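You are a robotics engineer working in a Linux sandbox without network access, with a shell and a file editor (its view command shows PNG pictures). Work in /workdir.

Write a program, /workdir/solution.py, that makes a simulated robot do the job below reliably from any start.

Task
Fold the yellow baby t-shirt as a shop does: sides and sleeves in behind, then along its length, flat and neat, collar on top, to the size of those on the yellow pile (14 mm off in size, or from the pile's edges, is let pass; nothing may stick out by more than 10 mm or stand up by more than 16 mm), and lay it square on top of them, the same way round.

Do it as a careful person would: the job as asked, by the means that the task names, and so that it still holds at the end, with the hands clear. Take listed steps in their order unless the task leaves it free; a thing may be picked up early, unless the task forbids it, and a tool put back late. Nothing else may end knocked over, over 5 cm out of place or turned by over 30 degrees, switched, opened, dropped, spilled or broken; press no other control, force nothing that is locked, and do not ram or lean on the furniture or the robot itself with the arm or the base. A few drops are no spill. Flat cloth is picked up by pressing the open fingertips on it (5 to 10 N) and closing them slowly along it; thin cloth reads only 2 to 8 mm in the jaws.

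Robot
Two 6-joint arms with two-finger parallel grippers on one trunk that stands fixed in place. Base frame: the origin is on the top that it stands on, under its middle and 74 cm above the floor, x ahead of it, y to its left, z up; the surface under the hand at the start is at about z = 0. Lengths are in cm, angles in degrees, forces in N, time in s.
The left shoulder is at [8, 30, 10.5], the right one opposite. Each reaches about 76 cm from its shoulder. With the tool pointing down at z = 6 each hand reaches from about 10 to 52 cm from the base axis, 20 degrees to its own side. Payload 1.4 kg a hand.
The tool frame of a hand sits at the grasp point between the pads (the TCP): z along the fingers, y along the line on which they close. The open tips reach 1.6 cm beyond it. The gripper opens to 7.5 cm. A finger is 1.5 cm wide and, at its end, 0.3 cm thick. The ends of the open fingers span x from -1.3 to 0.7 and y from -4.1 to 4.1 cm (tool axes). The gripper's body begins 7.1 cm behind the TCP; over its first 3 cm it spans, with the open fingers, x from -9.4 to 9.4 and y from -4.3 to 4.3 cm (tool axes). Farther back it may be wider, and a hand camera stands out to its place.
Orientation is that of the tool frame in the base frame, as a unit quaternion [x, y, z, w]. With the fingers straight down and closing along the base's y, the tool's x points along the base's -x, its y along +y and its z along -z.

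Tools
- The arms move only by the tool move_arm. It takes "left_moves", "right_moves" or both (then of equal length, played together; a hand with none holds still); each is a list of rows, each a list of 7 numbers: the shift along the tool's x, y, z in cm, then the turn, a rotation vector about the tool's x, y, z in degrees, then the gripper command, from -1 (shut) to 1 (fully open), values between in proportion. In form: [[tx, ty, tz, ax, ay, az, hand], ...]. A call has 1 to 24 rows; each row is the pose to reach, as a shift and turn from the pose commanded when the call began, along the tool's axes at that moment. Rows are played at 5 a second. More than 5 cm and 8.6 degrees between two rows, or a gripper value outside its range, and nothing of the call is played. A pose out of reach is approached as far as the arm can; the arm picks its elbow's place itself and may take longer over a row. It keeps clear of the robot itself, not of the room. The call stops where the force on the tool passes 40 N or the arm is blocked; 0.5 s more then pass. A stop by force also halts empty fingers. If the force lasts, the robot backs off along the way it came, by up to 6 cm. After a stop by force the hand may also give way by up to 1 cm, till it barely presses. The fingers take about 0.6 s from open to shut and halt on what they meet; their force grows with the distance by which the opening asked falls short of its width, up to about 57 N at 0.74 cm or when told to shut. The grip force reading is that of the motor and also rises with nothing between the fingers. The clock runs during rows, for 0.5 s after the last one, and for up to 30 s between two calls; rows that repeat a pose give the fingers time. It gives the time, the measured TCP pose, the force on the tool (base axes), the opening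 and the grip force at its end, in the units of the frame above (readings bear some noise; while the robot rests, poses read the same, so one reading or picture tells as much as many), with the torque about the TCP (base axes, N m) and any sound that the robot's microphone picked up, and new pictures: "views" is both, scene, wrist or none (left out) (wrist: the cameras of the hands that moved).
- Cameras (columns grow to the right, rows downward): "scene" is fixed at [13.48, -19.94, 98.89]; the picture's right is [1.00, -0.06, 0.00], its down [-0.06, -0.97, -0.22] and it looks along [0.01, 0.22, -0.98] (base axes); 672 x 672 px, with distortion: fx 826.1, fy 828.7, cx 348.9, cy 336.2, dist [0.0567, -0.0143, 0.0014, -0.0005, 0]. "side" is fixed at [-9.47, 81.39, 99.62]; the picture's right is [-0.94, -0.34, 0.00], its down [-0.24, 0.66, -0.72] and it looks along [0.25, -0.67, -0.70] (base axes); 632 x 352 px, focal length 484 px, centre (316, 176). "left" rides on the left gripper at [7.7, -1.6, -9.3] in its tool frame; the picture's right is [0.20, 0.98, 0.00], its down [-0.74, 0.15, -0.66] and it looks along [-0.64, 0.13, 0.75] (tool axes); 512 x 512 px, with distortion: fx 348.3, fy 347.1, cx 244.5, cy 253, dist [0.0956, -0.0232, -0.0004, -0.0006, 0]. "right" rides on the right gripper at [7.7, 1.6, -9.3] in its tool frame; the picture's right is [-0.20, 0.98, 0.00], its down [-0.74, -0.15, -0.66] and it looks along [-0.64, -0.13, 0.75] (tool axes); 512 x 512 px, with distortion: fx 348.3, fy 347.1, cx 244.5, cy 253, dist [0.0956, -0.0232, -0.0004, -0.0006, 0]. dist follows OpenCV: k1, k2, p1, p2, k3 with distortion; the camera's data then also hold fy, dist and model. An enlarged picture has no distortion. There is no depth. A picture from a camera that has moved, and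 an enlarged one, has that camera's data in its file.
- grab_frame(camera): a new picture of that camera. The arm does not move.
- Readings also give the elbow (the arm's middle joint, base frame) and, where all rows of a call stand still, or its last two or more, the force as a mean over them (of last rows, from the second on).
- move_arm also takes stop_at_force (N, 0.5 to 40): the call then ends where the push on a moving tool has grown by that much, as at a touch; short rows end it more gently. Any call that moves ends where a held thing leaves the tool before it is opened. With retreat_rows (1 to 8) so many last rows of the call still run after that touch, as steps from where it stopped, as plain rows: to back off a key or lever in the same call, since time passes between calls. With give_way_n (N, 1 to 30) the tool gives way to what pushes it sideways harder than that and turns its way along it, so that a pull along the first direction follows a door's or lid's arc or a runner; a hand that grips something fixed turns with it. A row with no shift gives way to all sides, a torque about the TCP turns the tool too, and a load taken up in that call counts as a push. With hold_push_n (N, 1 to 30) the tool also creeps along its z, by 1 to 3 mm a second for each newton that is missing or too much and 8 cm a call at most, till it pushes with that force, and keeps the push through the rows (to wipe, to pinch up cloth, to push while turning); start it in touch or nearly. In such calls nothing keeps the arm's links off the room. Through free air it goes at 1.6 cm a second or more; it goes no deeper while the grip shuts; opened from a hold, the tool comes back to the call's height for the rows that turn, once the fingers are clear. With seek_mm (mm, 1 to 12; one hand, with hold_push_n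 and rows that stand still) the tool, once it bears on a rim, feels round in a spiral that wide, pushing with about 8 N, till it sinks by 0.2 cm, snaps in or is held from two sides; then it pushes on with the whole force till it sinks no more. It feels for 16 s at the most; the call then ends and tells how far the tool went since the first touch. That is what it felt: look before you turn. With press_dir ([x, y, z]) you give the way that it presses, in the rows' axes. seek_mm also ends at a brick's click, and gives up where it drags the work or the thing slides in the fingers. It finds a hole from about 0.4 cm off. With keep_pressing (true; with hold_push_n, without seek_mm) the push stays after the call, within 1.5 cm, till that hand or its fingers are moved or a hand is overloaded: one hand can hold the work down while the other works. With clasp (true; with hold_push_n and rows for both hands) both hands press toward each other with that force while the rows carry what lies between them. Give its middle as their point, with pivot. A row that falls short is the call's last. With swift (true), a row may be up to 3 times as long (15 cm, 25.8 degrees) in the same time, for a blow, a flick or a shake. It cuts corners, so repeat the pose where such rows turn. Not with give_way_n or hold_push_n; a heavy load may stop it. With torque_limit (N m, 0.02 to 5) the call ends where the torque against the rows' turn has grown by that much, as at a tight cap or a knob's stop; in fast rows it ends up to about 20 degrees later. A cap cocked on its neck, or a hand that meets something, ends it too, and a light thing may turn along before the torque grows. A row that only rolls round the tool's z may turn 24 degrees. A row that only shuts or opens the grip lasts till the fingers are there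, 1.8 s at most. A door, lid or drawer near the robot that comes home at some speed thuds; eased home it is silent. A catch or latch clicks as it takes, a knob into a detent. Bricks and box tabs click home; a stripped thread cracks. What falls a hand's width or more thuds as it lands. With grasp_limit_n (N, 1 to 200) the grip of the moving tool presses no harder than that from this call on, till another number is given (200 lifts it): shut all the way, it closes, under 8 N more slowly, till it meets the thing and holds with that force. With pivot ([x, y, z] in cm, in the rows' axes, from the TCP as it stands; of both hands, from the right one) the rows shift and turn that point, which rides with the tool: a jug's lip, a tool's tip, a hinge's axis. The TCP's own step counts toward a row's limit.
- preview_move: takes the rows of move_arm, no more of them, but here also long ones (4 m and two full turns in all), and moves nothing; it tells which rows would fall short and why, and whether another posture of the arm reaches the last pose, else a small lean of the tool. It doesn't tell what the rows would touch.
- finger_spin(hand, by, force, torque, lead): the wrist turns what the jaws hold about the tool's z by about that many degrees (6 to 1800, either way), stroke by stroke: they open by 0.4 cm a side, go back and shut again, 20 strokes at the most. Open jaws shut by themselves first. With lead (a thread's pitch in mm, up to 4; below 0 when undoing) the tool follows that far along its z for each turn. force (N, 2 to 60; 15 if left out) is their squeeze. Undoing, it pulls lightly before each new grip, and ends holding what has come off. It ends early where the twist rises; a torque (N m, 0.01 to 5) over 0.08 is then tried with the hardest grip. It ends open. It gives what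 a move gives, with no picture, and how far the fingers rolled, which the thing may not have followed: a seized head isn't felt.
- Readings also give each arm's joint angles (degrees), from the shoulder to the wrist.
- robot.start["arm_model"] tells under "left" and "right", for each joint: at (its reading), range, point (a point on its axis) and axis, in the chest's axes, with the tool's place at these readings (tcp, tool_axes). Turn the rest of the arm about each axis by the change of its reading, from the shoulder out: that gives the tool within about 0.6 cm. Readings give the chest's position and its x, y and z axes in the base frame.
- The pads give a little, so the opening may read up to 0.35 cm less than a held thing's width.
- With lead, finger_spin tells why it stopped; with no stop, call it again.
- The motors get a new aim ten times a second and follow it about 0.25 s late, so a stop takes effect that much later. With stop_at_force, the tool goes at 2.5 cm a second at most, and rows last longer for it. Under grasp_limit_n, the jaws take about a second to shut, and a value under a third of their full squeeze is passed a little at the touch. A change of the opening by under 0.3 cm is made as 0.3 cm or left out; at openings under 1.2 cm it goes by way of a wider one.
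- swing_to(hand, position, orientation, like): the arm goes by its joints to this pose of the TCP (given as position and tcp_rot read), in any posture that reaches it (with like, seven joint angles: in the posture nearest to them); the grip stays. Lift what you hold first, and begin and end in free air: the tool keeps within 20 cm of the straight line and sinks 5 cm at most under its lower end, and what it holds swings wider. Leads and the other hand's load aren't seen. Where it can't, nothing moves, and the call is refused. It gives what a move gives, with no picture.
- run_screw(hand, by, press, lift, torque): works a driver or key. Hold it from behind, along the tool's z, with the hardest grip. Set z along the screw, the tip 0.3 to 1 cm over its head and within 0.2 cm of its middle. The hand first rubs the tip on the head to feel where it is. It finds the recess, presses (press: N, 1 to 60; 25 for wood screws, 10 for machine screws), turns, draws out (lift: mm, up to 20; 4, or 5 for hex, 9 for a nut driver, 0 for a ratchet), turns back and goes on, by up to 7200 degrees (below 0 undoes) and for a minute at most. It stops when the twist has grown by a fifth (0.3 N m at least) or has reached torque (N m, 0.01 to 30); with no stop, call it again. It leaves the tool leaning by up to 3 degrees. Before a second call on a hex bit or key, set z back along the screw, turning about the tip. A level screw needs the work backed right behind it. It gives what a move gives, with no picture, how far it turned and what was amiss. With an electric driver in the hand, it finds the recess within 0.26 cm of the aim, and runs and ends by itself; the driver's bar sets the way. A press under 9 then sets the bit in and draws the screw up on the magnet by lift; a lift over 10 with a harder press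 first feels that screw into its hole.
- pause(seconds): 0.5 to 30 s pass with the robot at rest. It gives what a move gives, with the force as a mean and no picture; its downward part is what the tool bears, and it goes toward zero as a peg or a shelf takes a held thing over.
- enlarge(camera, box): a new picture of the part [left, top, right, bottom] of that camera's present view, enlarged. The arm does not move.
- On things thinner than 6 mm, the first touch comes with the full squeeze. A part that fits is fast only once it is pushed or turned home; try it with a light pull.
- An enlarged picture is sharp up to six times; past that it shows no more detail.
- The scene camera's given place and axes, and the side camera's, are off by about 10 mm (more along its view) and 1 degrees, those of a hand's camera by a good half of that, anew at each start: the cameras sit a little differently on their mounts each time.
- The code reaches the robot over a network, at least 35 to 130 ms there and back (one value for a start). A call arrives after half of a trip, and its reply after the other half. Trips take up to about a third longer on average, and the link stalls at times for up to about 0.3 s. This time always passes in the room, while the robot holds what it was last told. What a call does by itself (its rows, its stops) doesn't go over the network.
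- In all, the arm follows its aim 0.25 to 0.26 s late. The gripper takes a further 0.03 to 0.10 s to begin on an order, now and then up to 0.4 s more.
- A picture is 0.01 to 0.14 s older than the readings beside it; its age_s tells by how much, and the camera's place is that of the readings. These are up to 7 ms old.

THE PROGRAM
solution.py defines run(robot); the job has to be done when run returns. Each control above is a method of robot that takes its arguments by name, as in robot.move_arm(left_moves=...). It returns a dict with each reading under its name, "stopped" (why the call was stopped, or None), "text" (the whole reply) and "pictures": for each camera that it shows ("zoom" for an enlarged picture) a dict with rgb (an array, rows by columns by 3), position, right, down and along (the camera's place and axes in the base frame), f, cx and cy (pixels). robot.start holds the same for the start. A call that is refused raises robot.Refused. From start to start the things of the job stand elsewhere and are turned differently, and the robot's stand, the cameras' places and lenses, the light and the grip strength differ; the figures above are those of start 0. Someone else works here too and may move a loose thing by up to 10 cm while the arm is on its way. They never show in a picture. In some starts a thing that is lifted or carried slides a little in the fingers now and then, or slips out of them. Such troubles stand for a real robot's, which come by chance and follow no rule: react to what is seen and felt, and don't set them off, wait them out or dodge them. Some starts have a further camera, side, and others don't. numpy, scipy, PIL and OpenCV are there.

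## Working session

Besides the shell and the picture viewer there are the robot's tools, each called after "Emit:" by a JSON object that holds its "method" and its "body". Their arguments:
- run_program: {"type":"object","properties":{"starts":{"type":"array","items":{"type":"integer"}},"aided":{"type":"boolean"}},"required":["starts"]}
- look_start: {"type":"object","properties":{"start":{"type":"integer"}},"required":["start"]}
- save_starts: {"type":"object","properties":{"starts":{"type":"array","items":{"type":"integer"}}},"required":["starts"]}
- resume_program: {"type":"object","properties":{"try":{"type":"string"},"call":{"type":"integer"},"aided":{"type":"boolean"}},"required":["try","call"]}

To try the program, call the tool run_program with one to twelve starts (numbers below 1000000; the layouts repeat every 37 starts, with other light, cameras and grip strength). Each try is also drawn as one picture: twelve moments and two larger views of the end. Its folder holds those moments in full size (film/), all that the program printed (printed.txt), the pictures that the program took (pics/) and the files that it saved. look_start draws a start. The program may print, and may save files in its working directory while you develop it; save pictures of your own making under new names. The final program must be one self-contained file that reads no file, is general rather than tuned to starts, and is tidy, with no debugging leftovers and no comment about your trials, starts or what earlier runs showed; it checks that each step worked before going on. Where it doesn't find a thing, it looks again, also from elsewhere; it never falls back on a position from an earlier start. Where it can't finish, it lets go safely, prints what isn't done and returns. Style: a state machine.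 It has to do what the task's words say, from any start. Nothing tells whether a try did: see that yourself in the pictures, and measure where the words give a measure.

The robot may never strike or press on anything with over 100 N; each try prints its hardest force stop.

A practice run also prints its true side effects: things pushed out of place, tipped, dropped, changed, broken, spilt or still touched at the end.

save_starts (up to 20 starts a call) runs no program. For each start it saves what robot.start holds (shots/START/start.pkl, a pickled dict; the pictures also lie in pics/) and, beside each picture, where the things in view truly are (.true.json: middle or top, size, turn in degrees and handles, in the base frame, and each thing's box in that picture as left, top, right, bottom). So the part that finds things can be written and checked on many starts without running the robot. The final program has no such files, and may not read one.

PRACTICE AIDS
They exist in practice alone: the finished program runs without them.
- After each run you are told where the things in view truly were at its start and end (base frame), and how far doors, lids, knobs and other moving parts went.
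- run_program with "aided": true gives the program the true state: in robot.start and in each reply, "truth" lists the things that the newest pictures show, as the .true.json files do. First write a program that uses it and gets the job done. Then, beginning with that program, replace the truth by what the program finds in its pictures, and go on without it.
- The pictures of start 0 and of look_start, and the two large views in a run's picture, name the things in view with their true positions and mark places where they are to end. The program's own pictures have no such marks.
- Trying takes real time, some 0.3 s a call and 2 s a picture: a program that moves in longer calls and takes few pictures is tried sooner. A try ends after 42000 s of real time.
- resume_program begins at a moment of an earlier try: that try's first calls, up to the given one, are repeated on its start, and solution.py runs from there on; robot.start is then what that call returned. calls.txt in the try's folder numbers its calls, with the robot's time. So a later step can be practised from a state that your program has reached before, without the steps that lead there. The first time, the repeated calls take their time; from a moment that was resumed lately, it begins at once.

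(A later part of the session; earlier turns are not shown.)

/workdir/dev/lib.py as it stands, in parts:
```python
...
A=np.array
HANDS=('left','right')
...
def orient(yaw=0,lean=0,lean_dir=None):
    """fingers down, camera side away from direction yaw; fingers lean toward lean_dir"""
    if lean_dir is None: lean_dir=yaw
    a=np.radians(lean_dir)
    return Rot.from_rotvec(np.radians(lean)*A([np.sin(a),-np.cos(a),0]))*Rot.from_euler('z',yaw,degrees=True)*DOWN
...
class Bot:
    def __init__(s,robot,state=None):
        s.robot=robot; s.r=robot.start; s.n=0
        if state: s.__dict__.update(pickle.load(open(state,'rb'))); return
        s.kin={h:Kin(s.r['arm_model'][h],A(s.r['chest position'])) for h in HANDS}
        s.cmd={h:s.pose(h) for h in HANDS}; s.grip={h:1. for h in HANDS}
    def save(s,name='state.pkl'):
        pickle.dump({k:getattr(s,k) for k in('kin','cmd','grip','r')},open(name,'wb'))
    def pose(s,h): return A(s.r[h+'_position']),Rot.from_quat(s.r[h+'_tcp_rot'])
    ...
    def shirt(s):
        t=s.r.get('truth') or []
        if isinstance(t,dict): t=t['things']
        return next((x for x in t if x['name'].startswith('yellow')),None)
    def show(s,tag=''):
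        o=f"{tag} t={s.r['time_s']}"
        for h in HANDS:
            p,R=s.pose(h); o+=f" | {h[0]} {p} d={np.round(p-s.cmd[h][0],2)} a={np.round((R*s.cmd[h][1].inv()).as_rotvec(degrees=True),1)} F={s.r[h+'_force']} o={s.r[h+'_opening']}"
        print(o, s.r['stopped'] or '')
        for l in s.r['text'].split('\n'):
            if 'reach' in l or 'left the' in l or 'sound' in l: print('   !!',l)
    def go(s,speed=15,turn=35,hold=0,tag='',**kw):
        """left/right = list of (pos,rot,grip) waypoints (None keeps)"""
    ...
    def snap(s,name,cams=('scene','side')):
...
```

```bash
cd /workdir; cat > solution.py <<'E'
import sys; sys.path.insert(0,'/workdir/dev')
from lib import *
def run(robot):
    t0=time.time()
    b=Bot(robot)
    RL,RR=orient(-80),orient(110)
    b.go(left=[((25,10,12),orient(-45),.3),((12.5,1.5,8),RL)],right=[((36,-10,13),orient(50),.3),((30.5,-2.5,8),RR)],speed=20,tag='above')
    b.snap('a')
    for z in (4,3,2,1.5,1,0.5,0):
        b.go(left=((12.5,1.5,z),),right=((30.5,-2.5,z),),speed=8,tag=f'z{z}')
    print(time.time()-t0)
    b.snap('b',('scene','left','right'))
    b.go(left=(None,None,-1),right=(None,None,-1),gstep=.15,hold=2,tag='close')
    b.snap('c',('scene','left','right'))
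    b.go(left=((12.5,1.5,10),),right=((30.5,-2.5,10),),speed=10,tag=f'lift')
    b.snap('d',('scene','side','left','right'))
    b.go(left=[((20,10,25),orient(-60,35)),((28,17,38),orient(-35,60))],right=[((32,-8,25),orient(60,35,40)),((28,-17,38),orient(35,60))],speed=10,tag=f'lift')
    b.snap('e',('scene','side','left','right'))
    print(time.time()-t0)
    b.save()
E
```

```text
(no output)
```

Emit:
{"method": "run_program", "body": {"starts": [0], "aided": true}}

```text
start 0: the program ran to its end; ended at 25 s after 27 calls; force stops 0; side effects: baby tee is still touched; picture: runs/004_start0/film.png
truly, at the start (base frame, cm): yellow baby t-shirt middle [20.5, 1.5, 1.7], its own corners (two of the hem, then the upper outer ends) [[21.0, 5.8, 0.2], [18.4, 2.6, 0.2], [28.9, -4.2, 0.2], [13.4, -1.0, 1.2]], the middle of its top edge [16.7, 9.4, 0.3], 35% lying open; folded baby t-shirt middle [22.5, -26.2, 5.0], turned -89.0 degrees; folded baby t-shirt middle [22.9, -26.9, 3.0], turned -88.0 degrees; folded baby t-shirt middle [23.2, -26.4, 1.0], turned -91.0 degrees; aloe sample pack middle [5.5, 54.5, 1.2], turned -86.0 degrees
truly, at the end (base frame, cm): yellow baby t-shirt middle [28.0, -1.0, 35.1], its own corners (two of the hem, then the upper outer ends) [[25.6, 7.7, 22.8], [27.8, -14.4, 25.6], [25.9, -13.8, 36.9], [29.1, 13.3, 41.3]], the middle of its top edge [28.3, 0.8, 29.8], 18% lying open; folded baby t-shirt middle [22.5, -26.2, 5.0], turned -89.0 degrees; folded baby t-shirt middle [22.9, -26.9, 3.0], turned -88.0 degrees
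d=[0.03 0.08 0.18] a=[-0.   0.2  0.4] F=[0.2, -1.6, 1.6] o=4.9 | r [30.39 -2.46  3.27] d=[-0.11  0.04  0.27] a=[ 0.2 -0.3 -0. ] F=[0.6, 0.2, 1.3] o=4.9 
z2 t=6.9 | l [12.48  1.52  2.33] d=[-0.02  0.02  0.33] a=[-0.   0.2  0.3] F=[0.4, -0.1, 3.3] o=4.9 | r [30.45 -2.42  2.59] d=[-0.05  0.08  0.59] a=[ 0.4 -0.3 -0.2] F=[0.7, -0.5, 4.2] o=4.9 
z1.5 t=7.7 | l [12.56  1.54  2.26] d=[0.06 0.04 0.76] a=[-0.1  0.2  0.3] F=[-0.6, 0.0, 6.4] o=4.9 | r [30.48 -2.45  2.54] d=[-0.02  0.05  1.04] a=[ 0.3 -0.4 -0. ] F=[0.4, 1.3, 7.0] o=4.9 
z1 t=8.4 | l [12.46  1.53  2.2 ] d=[-0.04  0.03  1.2 ] a=[-0.2  0.1  0.1] F=[0.8, -4.1, 9.5] o=4.9 | r [30.48 -2.45  2.47] d=[-0.02  0.05  1.47] a=[ 0.3 -0.4 -0. ] F=[1.7, 2.5, 11.2] o=4.9 
z0.5 t=9.2 | l [12.61  1.58  2.17] d=[0.11 0.08 1.67] a=[-0.1  0.1  0.3] F=[-1.3, -1.1, 12.5] o=4.9 | r [30.49 -2.46  2.44] d=[-0.01  0.04  1.94] a=[ 0.3 -0.4 -0.2] F=[-0.7, -1.0, 12.6] o=4.9 
z0 t=9.9 | l [12.51  1.58  2.15] d=[0.01 0.08 2.15] a=[-0.2 -0.   0.2] F=[-0.3, -1.8, 16.1] o=4.9 | r [30.44 -2.43  2.45] d=[-0.06  0.07  2.45] a=[ 0.5 -0.5 -0. ] F=[1.3, 1.0, 14.2] o=4.9 
38.05468726158142
   truth b {'centre': [20.7, 1.5, 1.4], 'top_z': 5.0, 'own_corners': [[21.1, 5.8, 0.2], [18.4, 2.6, 0.2], [29.0, -4.0, 0.2], [13.5, -1.1, 0.9]], 'neck': [16.8, 9.3, 0.3], 'lies_open': 0.34}
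close t=18.6 | l [13.4   1.75  2.1 ] d=[0.9  0.25 2.1 ] a=[-0.1 -2.8 -0.5] F=[0.6, 1.4, 14.1] o=0.42 | r [30.28 -2.49  2.39] d=[-0.22  0.01  2.39] a=[ 0.4 -0.6 -0.2] F=[-1.7, -0.5, 10.5] o=0.57 
   truth c {'centre': [21.1, 1.5, 1.4], 'top_z': 4.9, 'own_corners': [[21.5, 5.8, 0.2], [18.8, 2.5, 0.2], [29.6, -3.9, 0.2], [14.1, -1.1, 1.1]], 'neck': [17.1, 9.1, 0.2], 'lies_open': 0.31}
lift t=20.4 | l [12.94  1.65  9.56] d=[ 0.44  0.15 -0.44] a=[ 0.8 -1.2 -0.2] F=[0.5, 1.3, -0.9] o=0.42 | r [30.42 -2.46  9.48] d=[-0.08  0.04 -0.52] a=[-0.7  0.2  0.1] F=[-3.2, -6.6, -5.2] o=0.53 
   truth d {'centre': [21.5, 1.2, 4.7], 'top_z': 10.6, 'own_corners': [[23.5, 5.5, 0.2], [20.9, 2.0, 0.2], [29.6, -3.8, 7.5], [13.6, -1.3, 8.4]], 'neck': [18.5, 7.5, 0.2], 'lies_open': 0.29}
lift t=25.1 | l [27.87 14.8  38.82] d=[-0.13 -2.2   0.82] a=[-3.4 -0.7 -5.3] F=[0.2, -3.9, -5.3] o=0.42 | r [ 27.75 -15.06  37.79] d=[-0.25  1.94 -0.21] a=[2.4 1.  4.2] F=[-1.4, 7.2, -4.6] o=0.5 
   truth e {'centre': [28.0, -1.0, 35.1], 'top_z': 42.8, 'own_corners': [[25.8, 7.7, 22.8], [27.8, -14.3, 25.6], [25.9, -13.8, 36.9], [29.2, 13.3, 41.2]], 'neck': [28.5, 0.8, 29.8], 'lies_open': 0.18}
202.46032094955444
```

```bash
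cd /workdir; cat > dev/st.py <<'E'
import sys,cv2,numpy as np,glob
# stack: run names... -> tmp/a.jpg
run=sys.argv[1]; run=sorted(glob.glob(f'/workdir/runs/{run}*'))[-1]
ims=[cv2.imread(f'{run}/{n}.jpg') for n in sys.argv[2:]]
W=max(i.shape[1] for i in ims)
im=np.vstack([np.pad(i,((0,0),(0,W-i.shape[1]),(0,0))) for i in ims])
s=min(1,1600/im.shape[1],1400/im.shape[0]); cv2.imwrite('/workdir/tmp/a.jpg',cv2.resize(im,None,fx=s,fy=s,interpolation=cv2.INTER_AREA))
E
python3 dev/st.py 004 b c d e; head -4 runs/004_start0/printed.txt
```

```text
above t=4.0 | l [12.47  1.75  8.08] d=[-0.03  0.25  0.08] a=[0.4 0.3 0.4] F=[0.2, 4.1, -1.1] o=4.9 | r [30.57 -2.44  7.9 ] d=[ 0.07  0.06 -0.1 ] a=[-0.2 -0.1 -0.4] F=[-0.4, -1.9, -0.3] o=4.9 
   truth a {'centre': [20.5, 1.5, 1.7], 'top_z': 5.3, 'own_corners': [[21.0, 5.8, 0.2], [18.4, 2.6, 0.2], [28.9, -4.2, 0.2], [13.4, -1.0, 1.2]], 'neck': [16.7, 9.4, 0.3], 'lies_open': 0.35}
z4 t=5.4 | l [12.57  1.51  4.11] d=[0.07 0.01 0.11] a=[-0.2  0.1  0.4] F=[0.5, -1.3, 1.2] o=4.9 | r [30.43 -2.47  4.32] d=[-0.07  0.03  0.32] a=[ 0.4 -0.3 -0.2] F=[0.5, 0.5, 0.6] o=4.9 
z3 t=6.2 | l [12.53  1.58  3.18] d=[0.03 0.08 0.18] a=[-0.   0.2  0.4] F=[0.2, -1.6, 1.6] o=4.9 | r [30.39 -2.46  3.27] d=[-0.11  0.04  0.27] a=[ 0.2 -0.3 -0. ] F=[0.6, 0.2, 1.3] o=4.9 
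```

View /workdir/tmp/a.jpg

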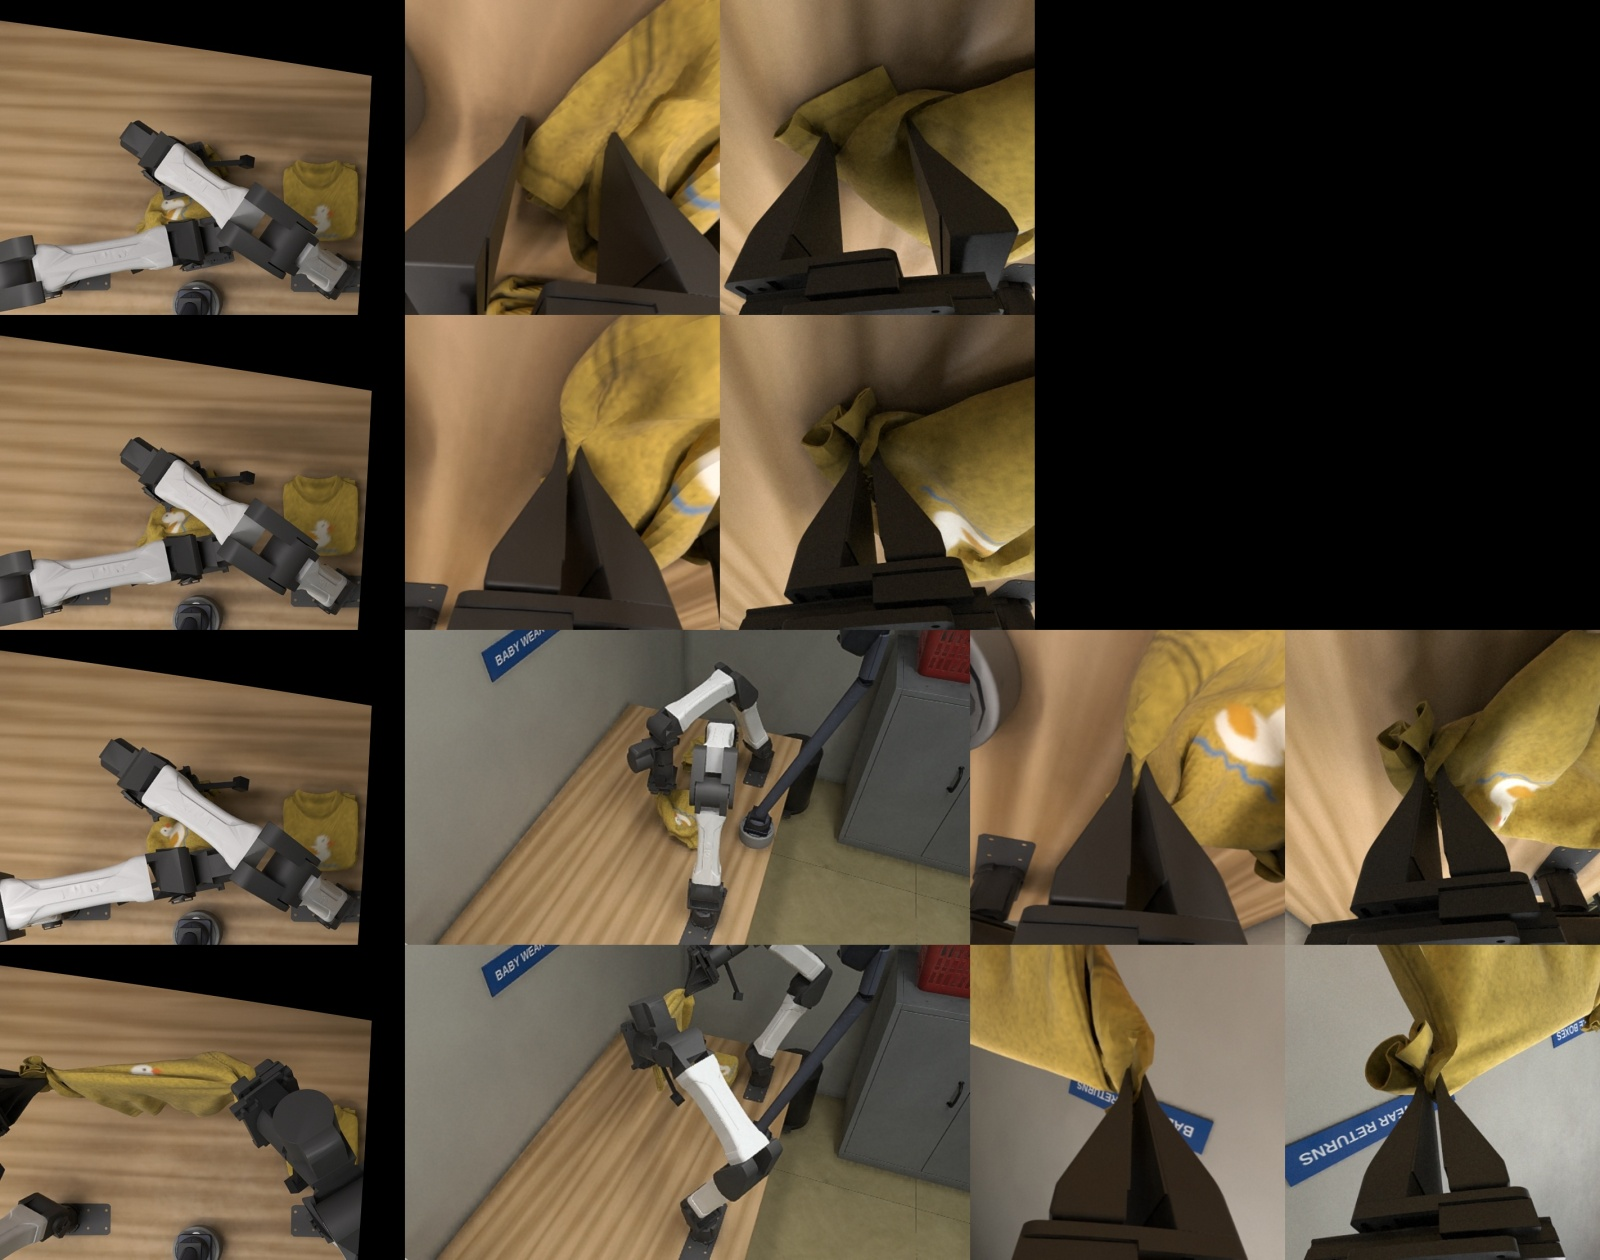

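```bash
cd /workdir; python3 - <<'E'
import re
s=open('dev/lib.py').read()
s=s.replace("s.robot=robot; s.r=robot.start; s.n=0","s.robot=robot; s.r=robot.start; s.t0=time.time(); s.start=int(os.getcwd().split('start')[-1].split('_')[0]) if 'start' in os.getcwd() else -1")
s=s.replace("""o=f"{tag} t={s.r['time_s']}\"""","""o=f"{tag} t={s.r['time_s']} w={time.time()-s.t0:.0f}\"""")
s=s.replace("""d={np.round(p-s.cmd[h][0],2)} a={np.round((R*s.cmd[h][1].inv()).as_rotvec(degrees=True),1)} F={s.r[h+'_force']}""","""d={np.round(p-s.cmd[h][0],1)}""")
s+='''
def rigid2(a,b):
    a,b=A(a)[:,:2],A(b)[:,:2]; ca,cb=a.mean(0),b.mean(0); H=(a-ca).T@(b-cb)
    th=np.arctan2(H[0,1]-H[1,0],H[0,0]+H[1,1]); R=A([[np.cos(th),-np.sin(th)],[np.sin(th),np.cos(th)]])
    return (lambda p:R@(A(p)[:2]-ca)+cb),np.degrees(th)
def wrap(a): return (a+180)%360-180
BASE={'left':A([6,30.]),'right':A([6,-30.])}
def radial(h,p): d=A(p)[:2]-BASE[h]; return np.degrees(np.arctan2(d[1],d[0]))
def P3(p,z): return A([p[0],p[1],z],float)
def leaned(h,p,yaw,extra=0):
    return orient(yaw,np.clip((p[2]-11)*2.2,0,80)+extra,radial(h,p))
'''
open('dev/lib.py','w').write(s)
E
cat > solution.py <<'E'
import sys; sys.path.insert(0,'/workdir/dev')
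from lib import *
REF=[[21.0, 5.8, 0.2], [18.4, 2.6, 0.2], [28.9, -4.2, 0.2], [13.4, -1.0, 1.2],[16.7, 9.4, 0.3]]
def run(robot):
    b=Bot(robot); sh=b.shirt(); print(os.getcwd(),time.time())
    T,th=rigid2(REF,sh['own_corners']+[sh['neck']])
    flip=abs(th)>90
    h0,h1=('left','right') if flip else ('right','left')
    v=b.start%3
    g0,c0,o0=[((32.0,-3.6),40,0),((30.4,-5.0),40,-.2),((31.6,-3.2),130,-.1)][v]
    g={h0:(T(g0),c0+th,o0),h1:(T((11.6,-0.7)),0+th,0)}
    P={};Y={}
    for h,(p,c,o) in g.items():
        y=c+90
        if abs(wrap(y-radial(h,p)))>90: y+=180
        P[h]=p;Y[h]=wrap(y)
    print(g,Y)
    b.go(**{h:[(P3(P[h],12),orient(Y[h]),g[h][2]),(P3(P[h],4),)] for h in HANDS},speed=24,turn=42,tag='above')
    b.go(**{h:(P3(P[h],1.0),) for h in HANDS},speed=8,tag='down')
    b.snap('b',('left','right'))
    b.go(**{h:(None,None,-1) for h in HANDS},gstep=.6,tag='close')
    x0=22 if flip else 40
    side={'left':1,'right':-1}
    def W(h,x,w,z):
        p=A([x,side[h]*w/2+(8 if not flip else 0),z]); return (p,leaned(h,p,-side[h]*70))
    b.go(**{h:[(P3(P[h],11),),W(h,28,28,24),W(h,x0,32,36)] for h in HANDS},speed=24,turn=42,tag='lift')
    b.snap('c',('scene','side','left','right'))
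    for w in range(36,56,2):
        b.go(**{h:W(h,x0,w,36) for h in HANDS},speed=20,tag=f'w{w}')
        if w-(b.pose('left')[0][1]-b.pose('right')[0][1])>1.5: break
    b.snap('d',('scene','side','left','right'))
    w-=2
    path=[(14,30),(17,22),(28,10),(42,4)] if flip else [(46,30),(42,22),(30,10),(17,4)]
    b.go(**{h:[W(h,x,w,z) for x,z in path] for h in HANDS},speed=20,turn=42,tag='lay')
    b.go(**{h:(None,None,0) for h in HANDS},tag='open')
    b.go(**{h:[(b.cmd[h][0]+[0,side[h]*2,8],),(A([35,side[h]*40,14]),orient(0,10))] for h in HANDS},speed=24,turn=42,tag='away')
    b.snap('e',('scene','side'))
    b.save()
E
```

```text
(no output)
```

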